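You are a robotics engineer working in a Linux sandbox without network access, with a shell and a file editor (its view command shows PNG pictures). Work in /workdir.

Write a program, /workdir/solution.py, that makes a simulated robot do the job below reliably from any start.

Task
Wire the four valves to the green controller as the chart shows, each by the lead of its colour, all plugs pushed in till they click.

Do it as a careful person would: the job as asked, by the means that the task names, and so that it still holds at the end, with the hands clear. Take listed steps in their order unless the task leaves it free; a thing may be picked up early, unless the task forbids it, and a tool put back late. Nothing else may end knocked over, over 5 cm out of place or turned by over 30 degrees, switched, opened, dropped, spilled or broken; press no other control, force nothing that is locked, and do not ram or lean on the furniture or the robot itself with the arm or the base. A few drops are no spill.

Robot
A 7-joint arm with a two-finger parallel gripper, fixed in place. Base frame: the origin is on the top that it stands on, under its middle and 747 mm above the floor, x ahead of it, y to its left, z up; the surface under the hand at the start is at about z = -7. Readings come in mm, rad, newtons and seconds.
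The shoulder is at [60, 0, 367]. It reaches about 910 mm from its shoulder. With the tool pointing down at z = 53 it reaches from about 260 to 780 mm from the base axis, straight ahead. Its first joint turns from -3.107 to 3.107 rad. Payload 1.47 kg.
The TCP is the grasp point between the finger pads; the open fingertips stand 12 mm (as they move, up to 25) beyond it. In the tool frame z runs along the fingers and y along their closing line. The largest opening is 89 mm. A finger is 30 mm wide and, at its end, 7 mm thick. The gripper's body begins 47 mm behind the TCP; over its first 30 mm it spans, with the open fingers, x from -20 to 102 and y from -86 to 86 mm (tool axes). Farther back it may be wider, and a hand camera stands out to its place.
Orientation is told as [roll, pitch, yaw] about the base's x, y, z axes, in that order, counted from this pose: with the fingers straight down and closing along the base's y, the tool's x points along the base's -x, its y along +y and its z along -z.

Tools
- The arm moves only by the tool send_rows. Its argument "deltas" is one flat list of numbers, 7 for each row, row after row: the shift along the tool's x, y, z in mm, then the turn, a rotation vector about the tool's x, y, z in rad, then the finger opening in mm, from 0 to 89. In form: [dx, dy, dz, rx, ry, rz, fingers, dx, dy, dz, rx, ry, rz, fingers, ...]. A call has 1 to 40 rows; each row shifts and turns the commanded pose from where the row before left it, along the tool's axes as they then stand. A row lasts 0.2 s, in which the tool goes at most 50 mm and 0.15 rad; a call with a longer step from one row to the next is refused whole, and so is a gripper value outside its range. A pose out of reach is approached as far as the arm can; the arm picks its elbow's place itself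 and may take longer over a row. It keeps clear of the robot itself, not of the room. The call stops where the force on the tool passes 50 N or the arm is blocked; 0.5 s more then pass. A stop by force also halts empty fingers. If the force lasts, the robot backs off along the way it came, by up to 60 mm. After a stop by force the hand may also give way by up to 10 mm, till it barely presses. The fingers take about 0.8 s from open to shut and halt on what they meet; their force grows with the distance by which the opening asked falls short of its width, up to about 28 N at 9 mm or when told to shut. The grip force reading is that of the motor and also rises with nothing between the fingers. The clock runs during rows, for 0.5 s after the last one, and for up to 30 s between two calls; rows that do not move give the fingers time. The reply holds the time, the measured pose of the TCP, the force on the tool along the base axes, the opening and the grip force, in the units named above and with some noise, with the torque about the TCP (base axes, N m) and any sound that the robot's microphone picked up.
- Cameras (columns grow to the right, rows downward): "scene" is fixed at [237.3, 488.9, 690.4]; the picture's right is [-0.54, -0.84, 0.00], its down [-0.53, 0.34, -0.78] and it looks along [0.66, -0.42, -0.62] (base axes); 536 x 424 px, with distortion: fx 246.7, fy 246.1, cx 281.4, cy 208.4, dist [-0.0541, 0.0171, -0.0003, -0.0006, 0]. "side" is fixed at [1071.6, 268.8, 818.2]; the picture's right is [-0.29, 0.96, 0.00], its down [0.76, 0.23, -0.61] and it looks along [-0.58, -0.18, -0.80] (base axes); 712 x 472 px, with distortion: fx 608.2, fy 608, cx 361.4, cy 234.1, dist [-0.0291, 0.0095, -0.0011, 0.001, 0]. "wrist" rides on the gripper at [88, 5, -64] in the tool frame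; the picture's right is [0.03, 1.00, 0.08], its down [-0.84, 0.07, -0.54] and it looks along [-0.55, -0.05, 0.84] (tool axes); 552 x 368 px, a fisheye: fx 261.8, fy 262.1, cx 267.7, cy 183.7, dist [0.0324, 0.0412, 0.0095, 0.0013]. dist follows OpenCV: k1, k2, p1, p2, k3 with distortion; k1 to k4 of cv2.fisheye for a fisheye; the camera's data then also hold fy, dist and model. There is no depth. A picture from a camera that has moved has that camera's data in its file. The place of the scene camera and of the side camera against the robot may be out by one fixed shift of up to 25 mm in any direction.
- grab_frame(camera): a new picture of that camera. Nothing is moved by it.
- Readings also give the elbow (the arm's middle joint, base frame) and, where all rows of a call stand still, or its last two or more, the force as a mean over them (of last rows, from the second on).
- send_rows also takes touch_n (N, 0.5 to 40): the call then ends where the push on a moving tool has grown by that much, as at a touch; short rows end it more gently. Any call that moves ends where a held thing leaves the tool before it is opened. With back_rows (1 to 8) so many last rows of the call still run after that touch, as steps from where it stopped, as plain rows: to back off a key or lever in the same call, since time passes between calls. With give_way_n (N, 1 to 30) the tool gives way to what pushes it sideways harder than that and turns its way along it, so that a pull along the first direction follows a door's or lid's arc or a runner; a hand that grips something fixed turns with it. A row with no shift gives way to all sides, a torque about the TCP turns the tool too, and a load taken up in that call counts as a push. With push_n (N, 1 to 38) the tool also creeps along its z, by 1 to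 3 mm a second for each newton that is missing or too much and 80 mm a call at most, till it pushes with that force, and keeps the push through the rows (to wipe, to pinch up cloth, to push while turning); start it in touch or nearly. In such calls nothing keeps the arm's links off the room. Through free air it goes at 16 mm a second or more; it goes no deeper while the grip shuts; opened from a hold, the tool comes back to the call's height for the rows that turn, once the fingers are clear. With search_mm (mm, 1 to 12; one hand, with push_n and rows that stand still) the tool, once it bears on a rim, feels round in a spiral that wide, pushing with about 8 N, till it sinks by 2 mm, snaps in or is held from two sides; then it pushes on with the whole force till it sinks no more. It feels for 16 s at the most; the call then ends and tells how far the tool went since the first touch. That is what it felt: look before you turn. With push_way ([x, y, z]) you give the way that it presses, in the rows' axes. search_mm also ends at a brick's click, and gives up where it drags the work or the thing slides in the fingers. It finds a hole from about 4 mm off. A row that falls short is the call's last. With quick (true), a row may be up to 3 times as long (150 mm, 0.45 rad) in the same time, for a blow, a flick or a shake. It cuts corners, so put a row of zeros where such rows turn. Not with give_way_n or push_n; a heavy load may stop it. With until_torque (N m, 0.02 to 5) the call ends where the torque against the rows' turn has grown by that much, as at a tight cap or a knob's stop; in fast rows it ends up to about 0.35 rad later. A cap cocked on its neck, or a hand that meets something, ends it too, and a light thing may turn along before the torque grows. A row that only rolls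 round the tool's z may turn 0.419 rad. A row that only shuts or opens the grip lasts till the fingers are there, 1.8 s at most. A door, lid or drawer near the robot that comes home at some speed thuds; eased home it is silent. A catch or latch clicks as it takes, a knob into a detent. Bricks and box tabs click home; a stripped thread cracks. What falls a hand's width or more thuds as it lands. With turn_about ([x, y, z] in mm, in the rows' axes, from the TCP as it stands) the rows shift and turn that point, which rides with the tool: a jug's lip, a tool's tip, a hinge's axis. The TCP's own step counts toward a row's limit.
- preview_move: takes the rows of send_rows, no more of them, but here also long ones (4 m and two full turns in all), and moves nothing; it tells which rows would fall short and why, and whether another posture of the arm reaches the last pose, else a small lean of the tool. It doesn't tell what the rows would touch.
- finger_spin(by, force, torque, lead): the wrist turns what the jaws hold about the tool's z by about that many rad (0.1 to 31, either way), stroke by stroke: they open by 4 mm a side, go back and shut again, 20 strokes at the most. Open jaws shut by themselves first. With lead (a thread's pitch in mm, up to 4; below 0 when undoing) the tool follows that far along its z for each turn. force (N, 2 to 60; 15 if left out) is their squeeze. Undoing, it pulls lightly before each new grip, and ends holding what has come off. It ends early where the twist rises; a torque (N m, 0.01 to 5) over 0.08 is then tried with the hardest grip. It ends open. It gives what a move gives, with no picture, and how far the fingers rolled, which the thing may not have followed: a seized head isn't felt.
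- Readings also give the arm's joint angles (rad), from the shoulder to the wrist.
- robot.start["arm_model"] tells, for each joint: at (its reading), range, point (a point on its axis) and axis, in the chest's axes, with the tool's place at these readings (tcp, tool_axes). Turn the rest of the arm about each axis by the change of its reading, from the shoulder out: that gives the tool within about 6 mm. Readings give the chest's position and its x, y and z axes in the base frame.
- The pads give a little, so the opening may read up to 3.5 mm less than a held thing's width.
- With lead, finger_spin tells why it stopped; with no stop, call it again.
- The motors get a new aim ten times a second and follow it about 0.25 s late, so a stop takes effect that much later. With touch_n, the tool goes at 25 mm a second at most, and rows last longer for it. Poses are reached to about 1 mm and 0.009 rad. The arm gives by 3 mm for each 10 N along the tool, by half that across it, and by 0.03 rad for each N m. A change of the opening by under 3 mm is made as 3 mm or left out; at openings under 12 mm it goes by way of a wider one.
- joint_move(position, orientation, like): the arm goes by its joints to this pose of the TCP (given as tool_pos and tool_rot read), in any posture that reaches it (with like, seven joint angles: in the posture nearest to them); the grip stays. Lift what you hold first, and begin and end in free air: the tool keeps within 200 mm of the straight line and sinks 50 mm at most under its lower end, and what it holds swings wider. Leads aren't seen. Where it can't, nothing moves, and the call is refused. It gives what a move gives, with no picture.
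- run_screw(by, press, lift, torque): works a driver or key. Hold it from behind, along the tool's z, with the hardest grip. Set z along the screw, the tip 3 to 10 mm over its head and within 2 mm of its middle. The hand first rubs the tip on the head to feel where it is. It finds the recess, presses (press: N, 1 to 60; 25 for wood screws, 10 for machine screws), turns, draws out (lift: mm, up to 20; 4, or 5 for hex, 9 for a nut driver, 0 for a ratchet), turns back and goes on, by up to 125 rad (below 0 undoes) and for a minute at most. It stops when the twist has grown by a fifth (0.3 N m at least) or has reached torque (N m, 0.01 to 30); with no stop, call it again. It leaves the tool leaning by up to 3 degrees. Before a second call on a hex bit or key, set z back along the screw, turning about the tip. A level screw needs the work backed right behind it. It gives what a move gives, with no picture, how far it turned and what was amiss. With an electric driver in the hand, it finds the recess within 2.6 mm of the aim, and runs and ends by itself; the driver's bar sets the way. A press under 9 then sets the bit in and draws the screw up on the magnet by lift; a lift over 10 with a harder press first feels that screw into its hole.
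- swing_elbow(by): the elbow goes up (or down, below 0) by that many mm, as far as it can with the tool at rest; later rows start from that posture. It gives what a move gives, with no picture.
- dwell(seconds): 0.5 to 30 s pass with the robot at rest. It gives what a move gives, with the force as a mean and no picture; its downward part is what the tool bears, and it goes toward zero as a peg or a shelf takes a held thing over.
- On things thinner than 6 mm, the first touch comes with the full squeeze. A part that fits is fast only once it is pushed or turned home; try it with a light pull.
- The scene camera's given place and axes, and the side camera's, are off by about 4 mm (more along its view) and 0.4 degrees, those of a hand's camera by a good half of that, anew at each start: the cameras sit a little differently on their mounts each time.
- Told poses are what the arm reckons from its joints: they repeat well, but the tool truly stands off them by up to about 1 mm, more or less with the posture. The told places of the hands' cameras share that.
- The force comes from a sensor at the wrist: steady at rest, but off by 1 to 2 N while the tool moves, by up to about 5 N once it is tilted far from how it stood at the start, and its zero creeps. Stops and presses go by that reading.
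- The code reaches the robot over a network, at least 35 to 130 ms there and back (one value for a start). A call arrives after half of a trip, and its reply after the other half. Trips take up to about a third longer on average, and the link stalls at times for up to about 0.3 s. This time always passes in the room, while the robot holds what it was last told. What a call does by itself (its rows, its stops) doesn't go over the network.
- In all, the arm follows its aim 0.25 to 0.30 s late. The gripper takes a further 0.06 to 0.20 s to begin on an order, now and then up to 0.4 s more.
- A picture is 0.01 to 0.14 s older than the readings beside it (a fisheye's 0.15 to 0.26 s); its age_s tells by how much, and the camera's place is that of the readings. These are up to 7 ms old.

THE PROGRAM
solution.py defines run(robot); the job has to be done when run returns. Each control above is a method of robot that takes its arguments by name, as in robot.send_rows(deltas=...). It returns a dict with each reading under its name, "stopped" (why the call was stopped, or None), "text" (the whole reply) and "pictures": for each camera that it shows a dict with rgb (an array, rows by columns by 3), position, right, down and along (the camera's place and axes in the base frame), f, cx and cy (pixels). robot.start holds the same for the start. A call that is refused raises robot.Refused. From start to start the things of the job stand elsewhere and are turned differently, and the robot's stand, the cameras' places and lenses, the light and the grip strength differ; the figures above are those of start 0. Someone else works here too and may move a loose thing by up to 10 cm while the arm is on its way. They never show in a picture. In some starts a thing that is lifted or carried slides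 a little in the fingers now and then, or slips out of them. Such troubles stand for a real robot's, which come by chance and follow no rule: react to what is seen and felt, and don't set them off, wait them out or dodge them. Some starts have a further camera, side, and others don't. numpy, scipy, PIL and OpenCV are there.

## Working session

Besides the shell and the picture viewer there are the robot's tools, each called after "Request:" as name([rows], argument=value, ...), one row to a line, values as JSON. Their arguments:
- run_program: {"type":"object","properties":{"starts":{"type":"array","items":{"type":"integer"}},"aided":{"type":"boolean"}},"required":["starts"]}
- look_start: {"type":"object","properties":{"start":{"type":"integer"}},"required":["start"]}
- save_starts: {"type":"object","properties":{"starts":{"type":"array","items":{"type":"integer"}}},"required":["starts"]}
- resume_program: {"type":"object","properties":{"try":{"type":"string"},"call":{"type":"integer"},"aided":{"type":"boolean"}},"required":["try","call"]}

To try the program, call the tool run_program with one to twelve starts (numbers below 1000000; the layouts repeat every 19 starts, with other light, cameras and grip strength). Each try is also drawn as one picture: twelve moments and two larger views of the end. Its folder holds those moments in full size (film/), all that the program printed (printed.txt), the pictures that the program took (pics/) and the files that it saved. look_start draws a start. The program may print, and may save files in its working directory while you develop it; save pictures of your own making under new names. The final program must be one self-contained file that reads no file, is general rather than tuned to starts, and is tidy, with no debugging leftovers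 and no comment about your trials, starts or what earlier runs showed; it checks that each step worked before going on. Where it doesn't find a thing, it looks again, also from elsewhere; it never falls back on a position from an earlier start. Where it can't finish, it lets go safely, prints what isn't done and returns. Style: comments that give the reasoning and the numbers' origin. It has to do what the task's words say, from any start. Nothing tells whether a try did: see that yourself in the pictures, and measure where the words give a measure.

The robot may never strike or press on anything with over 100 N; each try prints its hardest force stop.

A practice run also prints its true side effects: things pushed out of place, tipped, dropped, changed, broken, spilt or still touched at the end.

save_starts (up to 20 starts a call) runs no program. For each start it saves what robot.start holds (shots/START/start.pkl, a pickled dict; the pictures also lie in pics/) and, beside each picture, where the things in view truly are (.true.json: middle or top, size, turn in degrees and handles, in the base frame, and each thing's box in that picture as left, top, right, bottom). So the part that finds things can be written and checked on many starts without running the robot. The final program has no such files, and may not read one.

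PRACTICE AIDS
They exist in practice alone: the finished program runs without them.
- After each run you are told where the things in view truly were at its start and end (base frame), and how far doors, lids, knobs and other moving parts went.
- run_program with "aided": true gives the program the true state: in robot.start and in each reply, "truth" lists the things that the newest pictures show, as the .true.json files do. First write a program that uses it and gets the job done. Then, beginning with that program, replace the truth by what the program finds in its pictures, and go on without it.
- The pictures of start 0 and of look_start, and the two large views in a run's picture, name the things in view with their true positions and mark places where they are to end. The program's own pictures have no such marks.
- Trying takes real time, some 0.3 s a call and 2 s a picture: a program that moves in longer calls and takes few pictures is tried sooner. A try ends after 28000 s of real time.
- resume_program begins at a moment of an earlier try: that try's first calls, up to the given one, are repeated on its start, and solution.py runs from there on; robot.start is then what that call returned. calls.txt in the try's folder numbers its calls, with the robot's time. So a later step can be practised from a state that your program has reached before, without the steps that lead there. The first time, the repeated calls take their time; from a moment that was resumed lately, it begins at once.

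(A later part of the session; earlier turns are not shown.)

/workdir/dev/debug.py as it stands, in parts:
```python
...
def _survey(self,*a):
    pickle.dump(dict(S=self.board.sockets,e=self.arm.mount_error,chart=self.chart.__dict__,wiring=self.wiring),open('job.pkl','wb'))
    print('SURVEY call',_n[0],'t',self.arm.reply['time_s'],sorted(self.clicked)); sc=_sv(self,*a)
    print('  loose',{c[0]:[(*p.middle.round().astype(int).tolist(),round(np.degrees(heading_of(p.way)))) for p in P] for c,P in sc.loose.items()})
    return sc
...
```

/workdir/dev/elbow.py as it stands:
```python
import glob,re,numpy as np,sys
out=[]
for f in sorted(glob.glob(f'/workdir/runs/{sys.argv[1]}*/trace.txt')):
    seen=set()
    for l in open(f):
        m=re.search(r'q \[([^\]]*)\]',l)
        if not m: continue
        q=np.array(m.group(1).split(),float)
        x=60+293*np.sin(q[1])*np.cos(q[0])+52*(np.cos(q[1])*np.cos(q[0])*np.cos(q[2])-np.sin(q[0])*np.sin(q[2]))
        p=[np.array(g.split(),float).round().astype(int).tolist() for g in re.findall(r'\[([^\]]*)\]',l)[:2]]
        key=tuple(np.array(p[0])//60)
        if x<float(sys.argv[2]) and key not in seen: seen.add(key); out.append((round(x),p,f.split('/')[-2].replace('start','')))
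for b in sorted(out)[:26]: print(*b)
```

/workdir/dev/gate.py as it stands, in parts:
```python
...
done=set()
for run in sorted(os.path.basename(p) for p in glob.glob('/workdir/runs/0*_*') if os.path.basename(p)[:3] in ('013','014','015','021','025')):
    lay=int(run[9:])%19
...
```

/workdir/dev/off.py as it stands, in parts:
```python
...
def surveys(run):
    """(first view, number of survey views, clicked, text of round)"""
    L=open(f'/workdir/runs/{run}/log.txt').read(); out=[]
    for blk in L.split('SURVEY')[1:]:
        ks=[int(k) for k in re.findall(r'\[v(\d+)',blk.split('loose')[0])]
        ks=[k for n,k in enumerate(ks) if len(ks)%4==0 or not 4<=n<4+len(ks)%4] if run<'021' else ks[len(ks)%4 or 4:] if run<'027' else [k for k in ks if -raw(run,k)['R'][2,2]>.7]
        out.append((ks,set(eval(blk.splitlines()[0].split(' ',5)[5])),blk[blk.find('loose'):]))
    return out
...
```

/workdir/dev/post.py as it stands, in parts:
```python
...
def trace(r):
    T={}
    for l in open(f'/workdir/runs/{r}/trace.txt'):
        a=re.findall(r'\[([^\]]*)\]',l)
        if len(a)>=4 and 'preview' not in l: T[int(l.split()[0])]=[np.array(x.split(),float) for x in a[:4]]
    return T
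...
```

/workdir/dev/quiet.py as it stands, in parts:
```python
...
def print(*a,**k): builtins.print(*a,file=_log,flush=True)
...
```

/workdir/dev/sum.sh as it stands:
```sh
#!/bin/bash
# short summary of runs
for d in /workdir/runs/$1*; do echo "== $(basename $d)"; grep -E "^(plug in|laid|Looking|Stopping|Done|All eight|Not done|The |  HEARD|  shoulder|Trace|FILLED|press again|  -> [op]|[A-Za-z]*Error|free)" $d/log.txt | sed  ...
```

Request:
run_program(starts=[175,194,44,66])

```text
start 175: the program ran to its end; ended at 3068 s after 1766 calls; force stops 0; side effects: pressed on shop wall east with the arm or base; picture: runs/030_start175/film.png
truly, at the start (base frame, mm): red lead middle [577.0, -72.0, -5.0]; red plug middle [852.0, -107.0, 0.0], turned -93.0 degrees; red plug middle [302.0, -46.0, 0.0], turned 14.0 degrees; blue lead middle [601.0, -129.0, -3.0]; blue plug middle [872.0, -146.0, 0.0], turned -83.0 degrees; blue plug middle [330.0, -87.0, 0.0], turned 98.0 degrees; yellow lead middle [482.0, -28.0, -5.0]; yellow plug middle [754.0, -32.0, 0.0], turned -75.0 degrees; yellow plug middle [215.0, 38.0, 0.0], turned -110.0 degrees; green lead middle [400.0, -16.0, -3.0]; green plug middle [624.0, -115.0, 0.0], turned 131.0 degrees; green plug middle [173.0, 23.0, 1.0], turned 133.0 degrees
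truly, at the end (base frame, mm): red lead middle [455.0, 46.0, 71.0]; red plug middle [556.0, 123.0, 63.0], turned -92.0 degrees; red plug middle [343.0, 129.0, 89.0], turned 156.0 degrees; blue lead middle [617.0, -39.0, 31.0]; blue plug middle [686.0, -194.0, 0.0], turned 147.0 degrees; blue plug middle [520.0, 125.0, 63.0], turned 78.0 degrees; yellow lead middle [382.0, 51.0, 81.0]; yellow plug middle [484.0, 127.0, 63.0], turned -92.0 degrees; yellow plug middle [254.0, 134.0, 89.0], turned 155.0 degrees; green lead middle [518.0, 45.0, 99.0]; green plug middle [661.0, 113.0, 89.0], turned -93.0 degrees; green plug middle [449.0, 129.0, 63.0], turned 71.0 degrees; wiring chart middle [514.0, -253.0, 134.0], turned -166.0 degrees

start 194: the program ran to its end; ended at 4028 s after 2402 calls; force stops 0; side effects: none; picture: runs/030_start194/film.png
truly, at the start (base frame, mm): red lead middle [577.0, -72.0, -5.0]; red plug middle [852.0, -107.0, 0.0], turned -93.0 degrees; red plug middle [302.0, -46.0, 0.0], turned 14.0 degrees; blue lead middle [601.0, -129.0, -3.0]; blue plug middle [872.0, -146.0, 0.0], turned -83.0 degrees; blue plug middle [330.0, -87.0, 0.0], turned 98.0 degrees; yellow lead middle [482.0, -28.0, -5.0]; yellow plug middle [754.0, -32.0, 0.0], turned -75.0 degrees; yellow plug middle [215.0, 38.0, 0.0], turned -110.0 degrees; green lead middle [400.0, -16.0, -3.0]; green plug middle [624.0, -115.0, 0.0], turned 131.0 degrees; green plug middle [173.0, 23.0, 1.0], turned 133.0 degrees
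truly, at the end (base frame, mm): red lead middle [441.0, 59.0, 71.0]; red plug middle [556.0, 124.0, 63.0], turned -94.0 degrees; red plug middle [343.0, 129.0, 89.0], turned -89.0 degrees; blue lead middle [641.0, -4.0, 33.0]; blue plug middle [714.0, -144.0, 7.0], turned -12.0 degrees; blue plug middle [520.0, 125.0, 63.0], turned 71.0 degrees; yellow lead middle [382.0, 53.0, 75.0]; yellow plug middle [484.0, 127.0, 63.0], turned -93.0 degrees; yellow plug middle [254.0, 134.0, 89.0], turned 155.0 degrees; green lead middle [538.0, 36.0, 56.0]; green plug middle [661.0, 113.0, 89.0], turned -175.0 degrees; green plug middle [449.0, 129.0, 63.0], turned 155.0 degrees; wiring chart middle [547.0, -241.0, 126.0], turned -167.0 degrees

start 44: the program ran to its end; ended at 1289 s after 731 calls; force stops 0; side effects: none; picture: runs/030_start44/film.png
truly, at the start (base frame, mm): red lead middle [581.0, -119.0, 1.0]; red plug middle [838.0, -127.0, 4.0], turned -157.0 degrees; red plug middle [346.0, 5.0, 3.0], turned 63.0 degrees; blue lead middle [379.0, -226.0, -1.0]; blue plug middle [645.0, -182.0, 3.0], turned 115.0 degrees; blue plug middle [107.0, -177.0, 3.0], turned 88.0 degrees; yellow lead middle [403.0, -45.0, -1.0]; yellow plug middle [648.0, -34.0, 4.0], turned -82.0 degrees; yellow plug middle [159.0, 62.0, 3.0], turned 57.0 degrees; green lead middle [543.0, -122.0, -1.0]; green plug middle [810.0, -179.0, 4.0], turned -110.0 degrees; green plug middle [274.0, -56.0, 3.0], turned 60.0 degrees; wiring chart middle [454.0, -354.0, 128.0], turned 180.0 degrees
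truly, at the end (base frame, mm): red lead middle [480.0, 13.0, 80.0]; red plug middle [570.0, 87.0, 62.0], turned -97.0 degrees; red plug middle [371.0, 105.0, 87.0], turned -164.0 degrees; blue lead middle [640.0, -17.0, 87.0]; blue plug middle [751.0, 61.0, 87.0], turned -61.0 degrees; blue plug middle [536.0, 91.0, 62.0], turned 80.0 degrees; yellow lead middle [406.0, 20.0, 107.0]; yellow plug middle [503.0, 95.0, 63.0], turned -92.0 degrees; yellow plug middle [287.0, 115.0, 87.0], turned 149.0 degrees; green lead middle [559.0, -7.0, 89.0]; green plug middle [668.0, 71.0, 87.0], turned -77.0 degrees; green plug middle [470.0, 99.0, 62.0], turned 83.0 degrees; wiring chart middle [454.0, -354.0, 128.0], turned 180.0 degrees

start 66: the program ran to its end; ended at 1849 s after 985 calls; force stops 0; side effects: none; picture: runs/030_start66/film.png
truly, at the start (base frame, mm): red lead middle [444.0, 37.0, -6.0]; red plug middle [696.0, 98.0, -2.0], turned -98.0 degrees; red plug middle [187.0, -8.0, -2.0], turned -94.0 degrees; blue lead middle [450.0, -56.0, -6.0]; blue plug middle [720.0, 18.0, -2.0], turned -65.0 degrees; blue plug middle [190.0, -151.0, -2.0], turned -84.0 degrees; yellow lead middle [563.0, 108.0, -6.0]; yellow plug middle [835.0, 146.0, -2.0], turned -77.0 degrees; yellow plug middle [292.0, 63.0, -2.0], turned -77.0 degrees; green lead middle [527.0, 18.0, -6.0]; green plug middle [800.0, 88.0, -2.0], turned -74.0 degrees; green plug middle [252.0, -47.0, -2.0], turned -75.0 degrees; wiring chart middle [523.0, -180.0, 124.0], turned -177.0 degrees
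truly, at the end (base frame, mm): red lead middle [401.0, 140.0, 90.0]; red plug middle [535.0, 204.0, 57.0], turned -83.0 degrees; red plug middle [339.0, 176.0, 81.0], turned -167.0 degrees; blue lead middle [629.0, 113.0, 51.0]; blue plug middle [716.0, 220.0, 81.0], turned -71.0 degrees; blue plug middle [502.0, 200.0, 57.0], turned 122.0 degrees; yellow lead middle [394.0, 100.0, 60.0]; yellow plug middle [469.0, 196.0, 57.0], turned -128.0 degrees; yellow plug middle [256.0, 166.0, 81.0], turned 125.0 degrees; green lead middle [535.0, 117.0, 59.0]; green plug middle [633.0, 211.0, 81.0], turned -121.0 degrees; green plug middle [436.0, 192.0, 57.0], turned 97.0 degrees; wiring chart middle [523.0, -180.0, 124.0], turned -177.0 degrees
```

```bash
cd /workdir && dev/sum.sh 030 | sed 's/free: //g'; python3 dev/elbow.py 030 -70
```

```text
== 030_start175
+y3|lay|+y0|lay|+r5|lay|+r1|+b4|rim|chart [-64. 53. 0.] 118|push 70 True F|chart [ 34. -37. 0.] 108|push 53 True F|chart [ 16. -31. 0.] 102|+g2|lay|+g6|lay|chart [-120. 35. 0.] 107|!the arm was blocked (forearm on something outside);*4|push 70 True E|chart [ 6. -5. 0.] 109|push 70 True E*4|chart [ 6. -5. 0.] 110|push 70 True E|lay|chart [64. 11. 0.] 107|push 61 False F|chart [ 25. -27. 0.] 99|lay|chart [-33. 28. 0.] 109|push 70 True F|chart [ -9. -21. 0.] 107|push 65 True E*5|lay|chart [-89. 22. 0.] 124|push 70 True F|chart [ 10. -23. 0.] 120|push 70 True F|chart [ 34. -39. 0.] 111|push 70 True E*4|lay|chart [183. 89. 0.] 88|push 70 True F|chart [-12. -39. 0.] 99|!that is out of reach.*15|Stopping: that is out of reach.|Not done: these leads are not plugged in at both ends: blue.|Not done: the chart stands 60 mm from its place.|
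== 030_start194
+y3|lay|+y0|rim|+r5|lay*2|+r1|lay|+b4|chart [-70. 53. 0.] 118|push 70 True F|chart [ 32. -37. 0.] 108|push 54 True F|chart [ 20. -34. 0.] 100|+g2|lay|+g6|rim|lay|chart [-42. 96. 0.] 113|push 70 False F|chart [ 19. -23. 0.] 107|!no lead can be taken as it lies.|push 70 True F|chart [ 25. -43. 0.] 97|lay|chart [-221. 17. 0.] 131|push 70 True F|chart [ 46. -24. 0.] 120|push 70 True F|chart [ 34. -38. 0.] 110|push 70 True E*4|!TOUCH;|chart [19. -7. 0.] 108|push 70 True E*6|!0.0 not one cord.|push 70 True E*6|!0.0 not one cord.|push 70 True E*6|lay|chart [-121. 31. 0.] 136|push 70 True F|chart [ 49. -15. 0.] 124|!TOUCH;|chart [142. -5. 0.] 142|push 70 True F|chart [58. -0. 0.] 129|push 68 True F|chart [ 48. -15. 0.] 115|push 43 True E|chart [-47. -4. 0.] 112|lay|chart [69. 98. 0.] 111|push 70 True E|chart [-71. -32. 0.] 112|push 61 True F|chart [ 26. -33. 0.] 103|F|lay|chart [64. 48. 0.] 102|!that is out of reach.*14|Stopping: that is out of reach.|Not done: these leads are not plugged in at both ends: blue.|Not done: the chart stands 89 mm from its place.|
== 030_start44
+r5|+r1|!6.9 not one cord.|+y3|lay|+y0|+g6|lay|+g2|lay|+b7|lay|+b4|F|Done|
== 030_start66
+g2|+g6|lay|+y0|+y3|lay*2|+b7|+b4|!TOUCH;|lay*2|!TOUCH;*3|lay|+r5|!TOUCH;|+r1|F|Done|
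-143 [[135, -271, 259], [58, 0]] 030_175
-90 [[101, -274, 249], [59, 0]] 030_175
-72 [[78, -328, 247], [60, 0]] 030_194
-71 [[347, 40, 310], [42, 0]] 030_194
```

```bash
cd /workdir && cat > dev/troubles.sh <<'E'
#!/bin/bash
# troubles.sh RUN: the touch stops that ended a round
python3 - $1 <<'P'
import re,sys
d='/workdir/runs/'+sys.argv[1]; L=open(d+'/log.txt').read().split('SURVEY call ')[1:]; T={int(l.split()[0]):l for l in open(d+'/trace.txt') if l[0].isdigit()}
for n,(a,b) in enumerate(zip(L,L[1:])):
    if 'did not get through' in a:
        print(n,[re.sub(' +',' ',l)[:70] for l in a.splitlines() if l.startswith(('plug in','  closed'))])
        for k in range(int(a.split()[0]),int(b.split()[0])):
            if 'stopped' in T.get(k,''): print('   ',re.sub(r' q \[[^]]*\]| +',' ',T[k]).replace('the force on the tool changed by as much as was asked','T')[:105])
P
E
chmod +x dev/troubles.sh; dev/troubles.sh 030_start66
```

```text
9 [' closed [656. 100. -8.] [1. 0.] 16 1 0.3 3.1']
    598 1078.4 [655.9 100.4 16.8] [1. 0.] F [0.1 0. 0.5] w 16.1  stopped in row 13: T; the commanded pose now
    603 1091.1 [717.5 49.1 40.2] [10. 1.] F [-0.76 6.9 3.28] w 3.1  stopped in row 3: T; the commanded pose n
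12 [' closed [619. 32. -8.] [ 9. 25.] 16 1 0.2 3.1']
    704 1290.8 [621.5 32.2 20.8] [ 9. 25.] F [-0.1 0.3 0.5] w 16.1  stopped in row 14: T; the commanded pose 
    708 1299.4 [666. 25.2 70.8] [ 5. 20.] F [-1.7 2.9 0.6] w 3.1  stopped in row 2: T; the commanded pose now
13 [' closed [620. 31. -8.] [ 6. 25.] 16 1 0.1 3.1']
    738 1357.8 [623.6 31. 20.8] [ 6. 25.] F [ 0.2 0.5 -0.1] w 16.1  stopped in row 14: T; the commanded pose 
    743 1368.7 [604.9 -4.5 43.9] [ 2. 13.] F [1.83 7.01 2.41] w 3.1  stopped in row 4: T; the commanded pose 
14 [' closed [625. 27. -5.] [ 7. 25.] 26 1 -4.3 3.1']
    777 1439.8 [683.9 28.9 72. ] [-0. 15.] F [-1.7 1.9 0.3] w 3.1  stopped in row 3: T; the commanded pose no
17 [' closed [355. 61. -2.] [-79. 0.] 26 1 -2.9 3.1']
    904 1694.0 [411. 0.2 55.6] [-150. 0.] F [-2.8 4.9 1.6] w 3.1  stopped in row 2: T; the commanded pose now
```

```bash
cd /workdir && ls && wc -l src/*.py
```

```text
__pycache__
build.sh
dev
pics
runs
shots
solution.py
src
start0
  170 src/a_geom.py
   99 src/b_arm.py
  116 src/c_board.py
   28 src/d_colour.py
  127 src/e_chart.py
  158 src/f_plugs.py
  266 src/g_plan.py
  548 src/h_job.py
 1512 total
```

```bash
cd /workdir && cat src/h_job.py
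```

```text
# --------------------------------------------------------------------- job

SNAG = 5.0            # a carried lead pulls with under 1 N, and the reading strays by about 2
GRIP_HOLDS = 28.0     # at more, a plug slides between the pads
HARDEST_PUSH = 42.0   # push fits take up to about 35 N
RELEASED = 21.0       # an opening that frees a plug and still keeps off its neighbours
# How to feel for a socket: degrees to tip the plug and mm to go aside.  The pads centre a plug sideways, but
# the cord's weight may have tipped it between them, and 6 degrees move the pin's end by 3 mm.
PROBES = ((0, 0), (-6, 0), (6, 0), (-12, 0), (12, 0), (-3, 2.6), (-3, -2.6), (3, -2.6), (3, 2.6))
MOST_ROUNDS = 80      # of looking and acting; eight are the least
CHART_IN_PLACE = 20.0   # well inside the 50 mm allowed, and well over the 7 mm to which it is seen
PATIENCE = 24         # rounds without a click, after which the job is given up


def backed_off(seat, by=60.0):
    """Drawn back along the fingers, till a seated plug's cord is out from between them."""
    return seat.shifted(-by * seat.axes[:, 2])


class Job:
    def __init__(self, robot):
        self.arm = Arm(robot)
        self.board = self.chart = self.chart_at_first = self.wiring = None
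        self.table_heights = []   # as seen, and as felt at each grasp
        self.clicked = set()    # sockets whose plug has clicked and has been seen there since
        self.way_back = []      # poses that lead to where the held thing was taken
        self.way_out = []       # and those that lead up from there
        self.stalled = 0        # rounds since the last click
        self.tried = defaultdict(list)   # by colour, the places where a plug was to be laid in these rounds
        self.misses = dict.fromkeys(COLOURS, 0)   # grasps of its plug since that was last laid out

    # ---- looking

    def over_board(self, along, outward, up, turn, lean):
        return Pose(self.board.point(along, outward, up), self.board.heading + deg(turn), deg(lean))

    @property
    def middle(self):
        """High over the leads: where each round begins."""
        return self.over_board(80, -150, 250, 0, 0)

    def look_from(self, *where):
        pose = self.over_board(*where)
        while self.chart and pose.place[2] < 350 and grazes(self.chart, self.arm.pose, pose):
            pose = pose.shifted(10 * UP)
        while slack(pose) < 25:
            pose = pose.shifted(5 * unit((SHOULDER - pose.place) * FLAT))
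        self.arm.feel(pose)   # a view from short of there serves as well
        return self.arm.look()

    def untwist(self, pose):
        """Elbow up and wrist straight: from there the hand can turn furthest both ways."""
        self.arm.swing(pose, [0.0, 0.0, 0.0, 2.0, 0.0, 1.2, -np.pi / 2])

    def measure_board(self):
        arm = self.arm
        arm.go(arm.pose.shifted((400 - arm.place[2]) * UP))
        for place in ([480.0, 120, 380], [480.0, 220, 380], [540.0, 40, 380], [420.0, 160, 320]):
            self.untwist(Pose(np.array(place), np.pi / 2, deg(8)))
            rough = find_socket_pattern(arm.look())
            if rough is None:
                continue
            self.board = Board(rough)
            # The hand turns and leans widely, which sets the camera's own error apart from the sockets' places.
            views = [self.look_from(*where) for where in (
                (190, -55, 140, 0, 15), (0, -55, 140, 0, 15), (-160, -40, 140, 0, 12), (-150, 0, 160, 20, -25),
                (120, 0, 160, 20, -25), (160, -20, 160, 70, 20), (-40, 0, 160, -70, 5))]
            try:
                sockets, arm.mount_error = fit_sockets(views, rough)
            except Trouble as trouble:
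                print(f"Looking again: {trouble}.")
                continue
            self.board = Board(sockets)
            self.table_heights = [self.board.origin[2]]
            return views
        raise Trouble("the valve board was not found")

    def chart_views(self):
        """Views towards the chart, which faces the board across the leads; each is taken only when it is asked for."""
        for along, outward in ((30, -150), (130, -170), (-70, -170), (30, -60)):
            yield self.look_from(along, outward, 250, 0, -50)

    def read_chart(self, board_views):
        for view in self.chart_views():
            self.chart = find_chart(view, self.board.origin[2])
            try:
                if self.chart:
                    return read_wiring(self.chart, view, self.board, board_views)
            except Trouble as trouble:
                print(f"Looking again: {trouble}.")
        raise Trouble("the chart could not be read")

    def follow_chart(self):
        """The chart stands loose, so its place is checked before the hand goes near it."""
        self.arm.opening = OPEN
        self.arm.feel(self.middle)
        self.untwist(self.middle)
        for view in self.chart_views():
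            chart = self.chart if self.chart.still_there(view) else find_chart(view, self.board.origin[2])
            if chart:
                self.chart = chart
                return

    def survey(self):
        self.keep_chart_in_place()
        views = [self.look_from(along, outward, 250, 0, 25)
                 for along, outward in ((-110, -150), (-170, -300), (220, -300), (130, -150))]
        self.arm.go(self.middle)
        scene = Scene(views, self.board, self.chart, np.median(self.table_heights))
        if any(len(scene.loose[colour]) < len(self.open_sockets(colour)) for colour in COLOURS):
            # A finger or a cord hides a plug.  With the hand turned towards either end they hide other places.
            views += [self.look_from(along, outward, 250, turn, 35) for along, outward, turn in (
                (-30, -200, 70), (-110, -290, 70), (170, -290, -70), (70, -200, -70))]
            self.arm.go(self.middle)
            self.untwist(self.middle)
            scene = Scene(views, self.board, self.chart, np.median(self.table_heights))
        return scene

    def plugs_seen(self):
        """For each socket, how much of a plug of the right colour is seen to stand in it, from the labels' side."""
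        self.arm.go(self.over_board(0, -60, 250, 0, 0))
        views = [self.look_from(along, 20, 210, 20, -30) for along in (-210, -140, -20, 110)]
        self.arm.go(self.over_board(0, -100, 280, 0, 0))
        shares = {}
        for colour, sockets in self.wiring.items():
            for index in sockets:
                body = self.board.sockets[index] + np.outer(np.arange(2.0, PLUG_LENGTH - 3), UP)[None]
                shares[index] = np.mean([view.sample(body, view.colours[colour]) > PLUG_COLOUR
                                         for view in views if view.shows(body).all()] or 0)
        return shares

    # ---- taking hold and letting go

    def reaches(self, grasp, *then):
        return self.arm.can_go(replace(self.arm.pose, heading=grasp.heading), *grasp.way_out[::-1], grasp.pose, *then)

    def approach(self, grasp):
        """Come down with shut fingers, so that no loop of cord gets between them, and look."""
        _, hover, gate = grasp.way_out
        self.arm.opening = 0.0
        # Turned first, while the elbow is still ahead of the shoulder; else the first joint winds up to its limit.
        self.arm.go(replace(self.arm.pose, heading=gate.heading), gate)
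        self.arm.go(hover, step=15)
        return self.arm.look()

    def close_on(self, scene, grasp):
        """Feel down to the table, come off it again, and shut."""
        arm = self.arm
        self.way_out = grasp.way_out
        arm.go(grasp.way_out[0], touch=SNAG)
        arm.fingers(grasp.opening)
        if not arm.feel(grasp.pose.shifted(5 * UP), grasp.pose.shifted(-3 * UP), touch=4, step=2):
            early = arm.place[2] - grasp.pose.place[2]
            if early > CORD_WIDTH + 1:
                raise Trouble("a finger landed on something")
            if abs(grasp.corner[2] + early - scene.table) < CORD_WIDTH - 1:   # any more is a cord under a finger
                self.table_heights.append(grasp.corner[2] + early)
        arm.nudge(0.8 * UP)
        self.way_back = [arm.pose.shifted(3 * UP)]
        arm.fingers(0)

    def carry(self, *poses):
        for pose in poses:
            self.arm.go(pose, touch=SNAG)
            self.way_back.insert(0, pose)

    def let_go(self):
        """Lay down what is still held where it was taken, and lift the hand clear."""
        arm = self.arm
        if self.way_back and arm.width > 1:
            arm.feel(*self.way_back, touch=2 * SNAG)
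        arm.fingers(max(arm.opening, arm.width + 6, 16))
        if self.way_out and np.linalg.norm((arm.place - self.way_out[0].place) * FLAT) < 10:
            arm.feel(*(pose for pose in self.way_out[:2] if pose.place[2] > arm.place[2]), touch=SNAG)
        self.way_back, self.way_out = [], []
        if arm.place[2] < 170:
            above = arm.pose.shifted(30 * UP)
            arm.feel(above, Pose(within_reach(arm.place, 200), above.heading, 0.0), touch=2 * SNAG)

    def take_plug(self, scene, plug, grasp):
        """Take the plug, and tell how it sits in the tool frame."""
        arm = self.arm
        view = self.approach(grasp)
        outline = outline_at(view, plug.colour, plug.middle)
        if outline is None:
            raise Trouble(f"the {plug.colour} plug is no longer where it was seen")
        middle = view.at_height(view.pixel(view.origin + outline.ray), plug.middle[2])
        normal, aside = np.cross(outline.ray, outline.way), np.cross(UP, plug.way)
        way = unit(plug.way - (plug.way @ normal) / (aside @ normal) * aside)   # swung round into the outline's plane
        if np.linalg.norm(middle - plug.middle) > 8 or way @ plug.way < 0.96:
            raise Trouble(f"the {plug.colour} plug has moved")
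        self.close_on(scene, scene.plug_grasp(Plug(plug.colour, middle, way), grasp.lean, grasp.opening, grasp.side))
        if abs(arm.width - 2 * scene.radius) > 1.5:
            raise Trouble(f"the fingers closed to {arm.width:.1f} mm, which is not just a plug")
        middle = middle + (np.median(self.table_heights) - scene.table) * UP
        return Plug(plug.colour, (middle - arm.place) @ arm.axes * [1, 0, 1], unit(way @ arm.axes * [1, 0, 1]))

    def in_room(self, held):
        return Plug(held.colour, self.arm.place + self.arm.axes @ held.middle, self.arm.axes @ held.way)

    def as_seen(self, held, view):
        """The held plug, moved along itself to where the camera sees it."""
        arm, scale = self.arm, self.board.scale
        face = face_ahead(view, self.in_room(held), PLUG_WIDTH * scale / 2)
        if face is None or abs(face - PLUG_LENGTH * scale / 2) > 7 or arm.width < PLUG_WIDTH * scale - 2:
            raise Trouble(f"the {held.colour} plug has slipped in the fingers")
        return replace(held, middle=held.middle + (face - PLUG_LENGTH * scale / 2) * held.way)

    # ---- moving a plug to a better place

    def lay_ways(self, scene, holds, other_end, choosy):
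        """Grasps on the cord, each with a way that lifts the plug, swings it over a free place and draws it out there."""
        for hold in holds:
            grasps = list(scene.cord_grasps(hold, choosy))
            layings = scene.best_layings(hold, other_end, self.tried[hold.plug.colour]) if grasps else []
            hanging = min(hold.length, 160)   # lifted any higher, the cord would swing its other plug round
            lift = (20 + 0.7 * hanging) * UP
            for grasp in grasps:
                for laying in layings:
                    drop = Grasp(scene.setting_down(hold, laying.place), grasp.heading - grasp.skew + laying.turn,
                                 grasp.lean / 2, min(grasp.opening, 26.0))
                    poses = [grasp.pose.shifted(np.maximum(lift - (hold.place[2] - scene.table) * UP, 0)),
                             drop.pose.shifted(lift + 0.5 * hanging * unit(laying.plug.middle - laying.place)), drop.pose]
                    if scene.has_room(drop) and all(scene.clearance(pose, CORD_WIDTH) > 4
                                                    for pose in steps_through(poses, 20.0, 0.2)):
                        yield hold, laying, grasp, poses, drop
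                        break

    def lay_out(self, scene, holds, other_end, choosy):
        arm = self.arm
        for hold, laying, grasp, poses, drop in self.lay_ways(scene, holds, other_end, choosy):
            if self.reaches(grasp, *poses):
                break
        else:
            return False
        colour, steps = hold.plug.colour, np.arange(-4.0, 5)
        self.tried[colour].append(laying.plug.middle)
        view = self.approach(grasp)
        if view.sample(grid(hold.place, EAST, NORTH, steps, steps), view.colours[colour]).max() < PLUG_COLOUR:
            raise Trouble(f"the {colour} cord is no longer where it was seen")
        self.close_on(scene, grasp)
        if not 1 < arm.width < 1.4 * CORD_WIDTH:
            raise Trouble(f"the fingers closed to {arm.width:.1f} mm, which is not one cord")
        self.carry(*poses[:2], drop.pose.shifted(20 * UP))
        arm.feel(drop.pose, touch=3)   # a plug that hangs close to the fingers meets the table before them
        self.way_back, self.way_out = [], drop.way_out
        self.let_go()
        return True

    # ---- plugging in

    def way_in(self, seat, index, higher=0.0):
        """Finished leads loop 150 mm out from the board and 130 high.  The way keeps outside them, then goes over
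        them and comes in from the labels' side, so that none is pushed ahead and ends up under the plug."""
        socket, outward = self.board.sockets[index], self.board.outward
        beyond = seat.shifted((25 + higher / 3) * outward)
        return [Pose(within_reach(socket - 200 * outward, 225 + higher), seat.heading, 0.0),
                beyond.shifted((165 + higher - socket[2]) * UP), beyond.shifted(25 * UP), seat.shifted(25 * UP)]

    def way_to_socket(self, held, grasp, index):
        """The pose in which the held plug's face rests on the socket, and the way to above it."""
        arm, board = self.arm, self.board
        socket, gate = board.sockets[index], grasp.way_out[2]
        face = held.middle + held.way * PLUG_LENGTH * board.scale / 2
        # A wrist that has rolled over to lean far out has to roll back as it rights itself; one that has not, must not.
        early = deg([35, 0] if arm.joints[4] > 1.5 else [0, 35])
        for turn, first in itertools.product(deg([0, 20, 35, 50, -20]), early):
            seat = Pose(socket, board.heading + turn, -np.arctan2(held.way[0], held.way[2]))
            seat = seat.shifted(-seat.axes @ face)
            way = [Pose(gate.place - 40 * UP, gate.heading + first, grasp.lean / 3), *self.way_in(seat, index)]
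            if arm.can_go(*way[:2]) and arm.can_go(*way, seat.shifted(-10 * UP), backed_off(seat, 70)):
                return seat, way
        raise Trouble("no way to the socket was found")

    def press(self, goal, gripped):
        """Push straight down, step by step, and ease off again.  Tells how far the plug has come."""
        arm = self.arm
        rest, clicks, outcome = arm.force, arm.clicks, "part way"
        loads, heights = [], []

        def centring():
            """Under load the arm strays sideways.  A gripped plug tells that as a force, 1 N for each 0.15 mm."""
            return (0.15 * (arm.force - rest) if gripped else 0.8 * (goal - arm.place)) * FLAT

        for _ in range(30):
            load, off = arm.force[2] - rest[2], arm.place - goal
            loads.append(max([load, *loads]))
            heights.append(off[2])
            sunk = np.interp(4.0, loads, heights) - off[2]
            if arm.clicks > clicks:
                arm.nudge(-1.5 * UP)   # the click comes just before the bottom
                left = arm.place[2] - goal[2]
                # It sinks by 2.5 mm or more as it clicks, unless something lies under it.
                outcome = "home" if gripped or left < 0.8 or sunk + off[2] - left > 1.8 else "held up"
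            elif gripped and load > 10 and sunk < min(0.14 * (load - 5), 2.5):
                outcome = "on the rim"   # in a socket it sinks by about 0.25 mm for each newton
            elif not gripped and load > HARDEST_PUSH and off[2] < 0.8:
                outcome = "home"   # it had clicked unheard: before its click a plug stands 2 to 3 mm higher
            if outcome != "part way" or load > (GRIP_HOLDS if gripped else HARDEST_PUSH) or off[2] < -2:
                break
            arm.nudge(centring() - 1.5 * UP)
        for _ in range(5):
            if arm.force[2] - rest[2] > 4:
                arm.nudge(centring() + 0.35 * (arm.force[2] - rest[2]) * UP)
        return outcome

    def insert(self, index, seat):
        """Push the held plug in; True if it clicks.  The socket takes a pin that is up to 2 mm off, else feel around."""
        arm = self.arm
        between_pads = self.board.sockets[index] + 20 * UP
        for tip, aside in PROBES:
            goal = seat.tipped(deg(tip), between_pads).shifted(aside * seat.axes[:, 1])
            if goal.lean < deg(-60):   # the camera would near the table
                continue
            above = goal.shifted((PIN_LENGTH + 6) * UP)
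            arm.go(above, touch=SNAG)
            arm.feel(goal.shifted((PIN_LENGTH + 1) * UP), touch=2, step=2)
            outcome = self.press(goal.place, gripped=True)
            if outcome == "part way" and not self.pin_is_caught():
                raise Trouble("the plug has slid in the fingers beside its socket")
            if outcome != "on the rim":
                return outcome == "home"
            arm.go(above, step=5)
        raise Trouble("the pin does not go into the socket")

    def pin_is_caught(self):
        """A pin in its socket lets the hand follow a sideways shift by a fifth.  A loose one must not be let go here."""
        arm, places = self.arm, []
        aside = arm.axes[:, 1]
        for shift in (2.5, -5.0, 2.5):
            arm.nudge(shift * aside)
            places.append(arm.place @ aside)
        return places[0] - places[1] < 2.2

    def press_by_shoulder(self, index, heading):
        """With the fingertips on the plug's back, either side of its cord, the push does not hang on friction."""
        arm = self.arm
        goal = Pose(self.board.sockets[index] + (PLUG_LENGTH * self.board.scale + FINGER_REACH) * UP, heading, 0.0)
        arm.go(goal.shifted((PIN_LENGTH + 2) * UP), touch=SNAG)
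        arm.fingers(CORD_WIDTH + 2)
        outcome = self.press(goal.place, gripped=False)
        arm.nudge(2 * UP)
        arm.fingers(RELEASED)
        return outcome == "home"

    def finish_plug(self, index, seat, home):
        """Let go of a plug that stands in its socket, press it home if it is not, and draw the hand away."""
        arm = self.arm
        self.way_back = []
        arm.fingers(RELEASED)
        if home or any(self.press_by_shoulder(index, seat.heading) for _ in range(2)):
            self.clicked.add(index)
        arm.go(backed_off(seat), touch=SNAG)
        arm.go(Pose(within_reach(arm.place, 240), seat.heading, 0.0), step=15)
        if index not in self.clicked:
            raise Trouble("the plug did not click")

    def look_with_pin_clear(self, held, seat, index):
        """A view from over the socket.  If a loop has caught on the pin after all, go back and come in higher."""
        view, back = self.arm.look(), self.way_in(seat, index)[-2::-1]
        for higher in (50, 100):
            again = back + self.way_in(seat, index, higher)
            if cord_hides_pin(view, self.in_room(held)) and self.arm.can_go(*again):
                self.arm.go(*again, touch=SNAG)
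                view = self.arm.look()
        return view

    def plug_in(self, scene, plug, grasp, index):
        held = self.take_plug(scene, plug, grasp)
        self.carry(*grasp.way_out[:2])
        held = self.as_seen(held, self.arm.look())
        seat, way = self.way_to_socket(held, grasp, index)
        self.carry(*way)
        slid = self.as_seen(held, self.look_with_pin_clear(held, seat, index)).middle - held.middle
        seat = seat.shifted(-seat.axes @ slid)
        self.finish_plug(index, seat, self.insert(index, seat))

    def press_again(self, index):
        """Go back to a plug that stands in its socket but has not clicked."""
        seat = Pose(self.board.sockets[index] + PLUG_LENGTH * UP, self.board.heading + deg(20), deg(-33))
        seat = seat.shifted(-FINGER_REACH * seat.axes[:, 2])
        self.arm.opening = RELEASED
        self.arm.go(Pose(within_reach(backed_off(seat).place, 240), seat.heading, 0.0))
        self.arm.go(backed_off(seat), seat, touch=SNAG)
        self.finish_plug(index, seat, False)

    # ---- keeping the chart in its place

    def chart_overhang(self):
        """By how much each of the chart's handles stands out from where it was at first."""
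        places, ways = self.chart.handles()
        return np.sum((places - self.chart_at_first.handles()[0]) * ways, axis=1)

    def push_chart(self, place, out, by):
        """Push with the side of the shut fingers.  False if the chart, which slides at under 2 N, is held fast."""
        arm, front = self.arm, self.chart.front
        # The camera points along the foot, or half forward from an edge: clear of both the chart and the valves.
        heading = heading_of(front) - deg(90 if out @ front > 0.5 else 50)
        start = Pose(place + 30 * out + FINGER_REACH * UP, heading, 0.0)
        above = start.shifted(120 * UP + 20 * front)
        high = replace(start, place=within_reach(start.place + 60 * front, 310))
        arm.opening = 0.0
        arm.go(high, above)
        arm.go(start, touch=SNAG)
        rest, slid = arm.force, True
        for _ in np.arange(FINGER_THICK, 30 + by, 3):   # by steps, since the first knock would pass for a touch
            arm.nudge(-3 * out)
            slid = np.linalg.norm(arm.force - rest) < 2 * SNAG
            if not slid:
                break
        arm.go(arm.pose.shifted(15 * out), above, touch=SNAG)
        arm.go(high)
        return slid

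    def keep_chart_in_place(self):
        """A cord that has caught in the chart drags it along.  Push it back, each time where it stands out most."""
        self.follow_chart()
        for _ in range(6):
            overhang, place, out = max(zip(self.chart_overhang(), *self.chart.handles()), key=lambda entry: entry[0])
            if overhang < CHART_IN_PLACE:
                return
            slid = self.push_chart(place, out, min(overhang, 70))   # it turns as it goes
            self.follow_chart()
            if not slid:
                return

    # ---- the whole job

    def open_sockets(self, colour):
        return [index for index in self.wiring[colour] if index not in self.clicked]

    def pairs(self, scene, colour):
        """The lead's loose plugs, each with its socket; first the one that drags the other least."""
        board, sockets = self.board, self.open_sockets(colour)
        plugs = sorted(scene.loose[colour][:len(sockets)], key=lambda plug: plug.middle @ board.along)
        if len(plugs) < 2:
            return [(plug, min(sockets, key=lambda i: np.linalg.norm(board.sockets[i] - plug.middle))) for plug in plugs]
        spans = [np.linalg.norm(board.sockets[i] - other.middle) for i, other in zip(sockets, plugs[::-1])]
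        return [(plugs[i], sockets[i]) for i in np.argsort(spans)]

    def ends(self, scene, colour):
        """The lead's plugs, as far as they are seen loose or known to be seated."""
        return [plug for plug, _ in self.pairs(scene, colour)] + [
            Plug(colour, self.board.sockets[index] + PLUG_LENGTH / 2 * UP, -UP, seated=True)
            for index in self.wiring[colour] if index in self.clicked]

    def try_pressing(self, scene, colour):
        """A plug that is neither loose nor has clicked may stand in its socket."""
        if len(self.ends(scene, colour)) == 2 or self.misses[colour] >= 2:
            return False
        seen = self.plugs_seen()
        index = max(self.open_sockets(colour), key=seen.get)
        if seen[index] < 0.9:   # a plug that only lies there does not fill the place from all sides
            return False
        self.misses[colour] += 1
        self.press_again(index)
        return True

    def try_plugging(self, scene, pairs, choosy):
        for plug, index in pairs:
            if self.misses[plug.colour] >= 2:   # then it is laid anew first
                continue
            for grasp in filter(self.reaches, scene.plug_grasps(plug, choosy)):
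                self.misses[plug.colour] += 1
                self.plug_in(scene, plug, grasp, index)
                return True
        return False

    def try_laying(self, scene, pairs, choosy):
        for plug, _ in pairs:
            self.misses[plug.colour] = 0
            other_end = next((end for end in self.ends(scene, plug.colour) if end is not plug), None)
            if self.lay_out(scene, scene.holds_behind(plug, choosy), other_end, choosy):
                return True
        return False

    def try_drawing_out(self, scene, colour):
        """A plug that is hidden or shut in is drawn out by the cord, which is followed from its other end."""
        return any(self.lay_out(scene, scene.holds_beyond(end), end, False) for end in self.ends(scene, colour)[-1:])

    def act(self, scene, colours):
        """Do the best thing that can be done: for the first lead, if that is easy; else whatever gets a plug in."""
        caught = scene.caught_in_chart()
        if self.stalled < PATIENCE / 3:   # such a lead waits, since it may drag the chart over the others
            colours = [colour for colour in colours if colour != caught] or colours
        if self.try_pressing(scene, colours[0]):
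            return
        pairs = [self.pairs(scene, colour) for colour in colours]
        if colours == [caught] and self.stalled < 3:   # or over its own other end, so both are made ready first
            awkward = [pair for pair in pairs[0] if not any(map(self.reaches, scene.plug_grasps(pair[0], False)))]
            if self.try_laying(scene, awkward, choosy=False):
                return
        if self.stalled < 2 and (self.try_plugging(scene, pairs[0][:1 + self.stalled], choosy=True)
                                 or self.try_laying(scene, pairs[0][:1], choosy=True)):
            return
        if self.try_plugging(scene, itertools.chain(*pairs), choosy=False):
            return
        for colour, its_pairs in zip(colours, pairs):
            if self.try_laying(scene, its_pairs, choosy=False) or self.try_drawing_out(scene, colour):
                return
        raise Trouble("no lead can be taken as it lies")

    def wire(self):
        order, everything = [], set(range(len(self.board.sockets)))
        for _ in range(MOST_ROUNDS):
            before = set(self.clicked)
            try:
                scene = self.survey()
                # Finished leads loop out over the table, so the plugs that lie nearest to the board go first.
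                order = order or sorted(COLOURS, key=lambda colour: min(
                    (self.board.distance(plug.middle) for plug in scene.loose[colour]), default=np.inf))
                # A lead that gives trouble for four rounds waits for the next, which may be in its way.
                self.act(scene, np.roll(list(filter(self.open_sockets, order)), -(self.stalled // 4)).tolist())
            except Trouble as trouble:
                print(f"Looking again: {trouble}.")
                self.let_go()
            self.stalled += 1
            for index in self.clicked - before:
                order.sort(key=lambda colour: index not in self.wiring[colour])   # its other end comes next
                self.stalled = self.misses[order[0]] = 0
                self.tried.clear()
            if self.clicked == everything:
                self.clicked = {index for index, share in self.plugs_seen().items() if share > 0.3}   # cords hide parts
            if self.clicked == everything or self.stalled == PATIENCE:
                return

    def do(self):
        self.wiring = self.read_chart(self.measure_board())
        self.chart_at_first = self.chart
        self.wire()
        self.keep_chart_in_place()

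    def report(self):
        left = [colour for colour in COLOURS if self.wiring is None or self.open_sockets(colour)]
        print(f"Not done: these leads are not plugged in at both ends: {', '.join(left)}." if left else
              "All eight plugs have clicked and are seen in their sockets.")
        if self.wiring and self.chart_overhang().max() > 2 * CHART_IN_PLACE:
            print(f"Not done: the chart stands {self.chart_overhang().max():.0f} mm from its place.")


def run(robot):
    job = Job(robot)
    try:
        job.do()
    except (Trouble, robot.Refused) as trouble:
        print(f"Stopping: {trouble}.")
        job.let_go()
    job.report()
```

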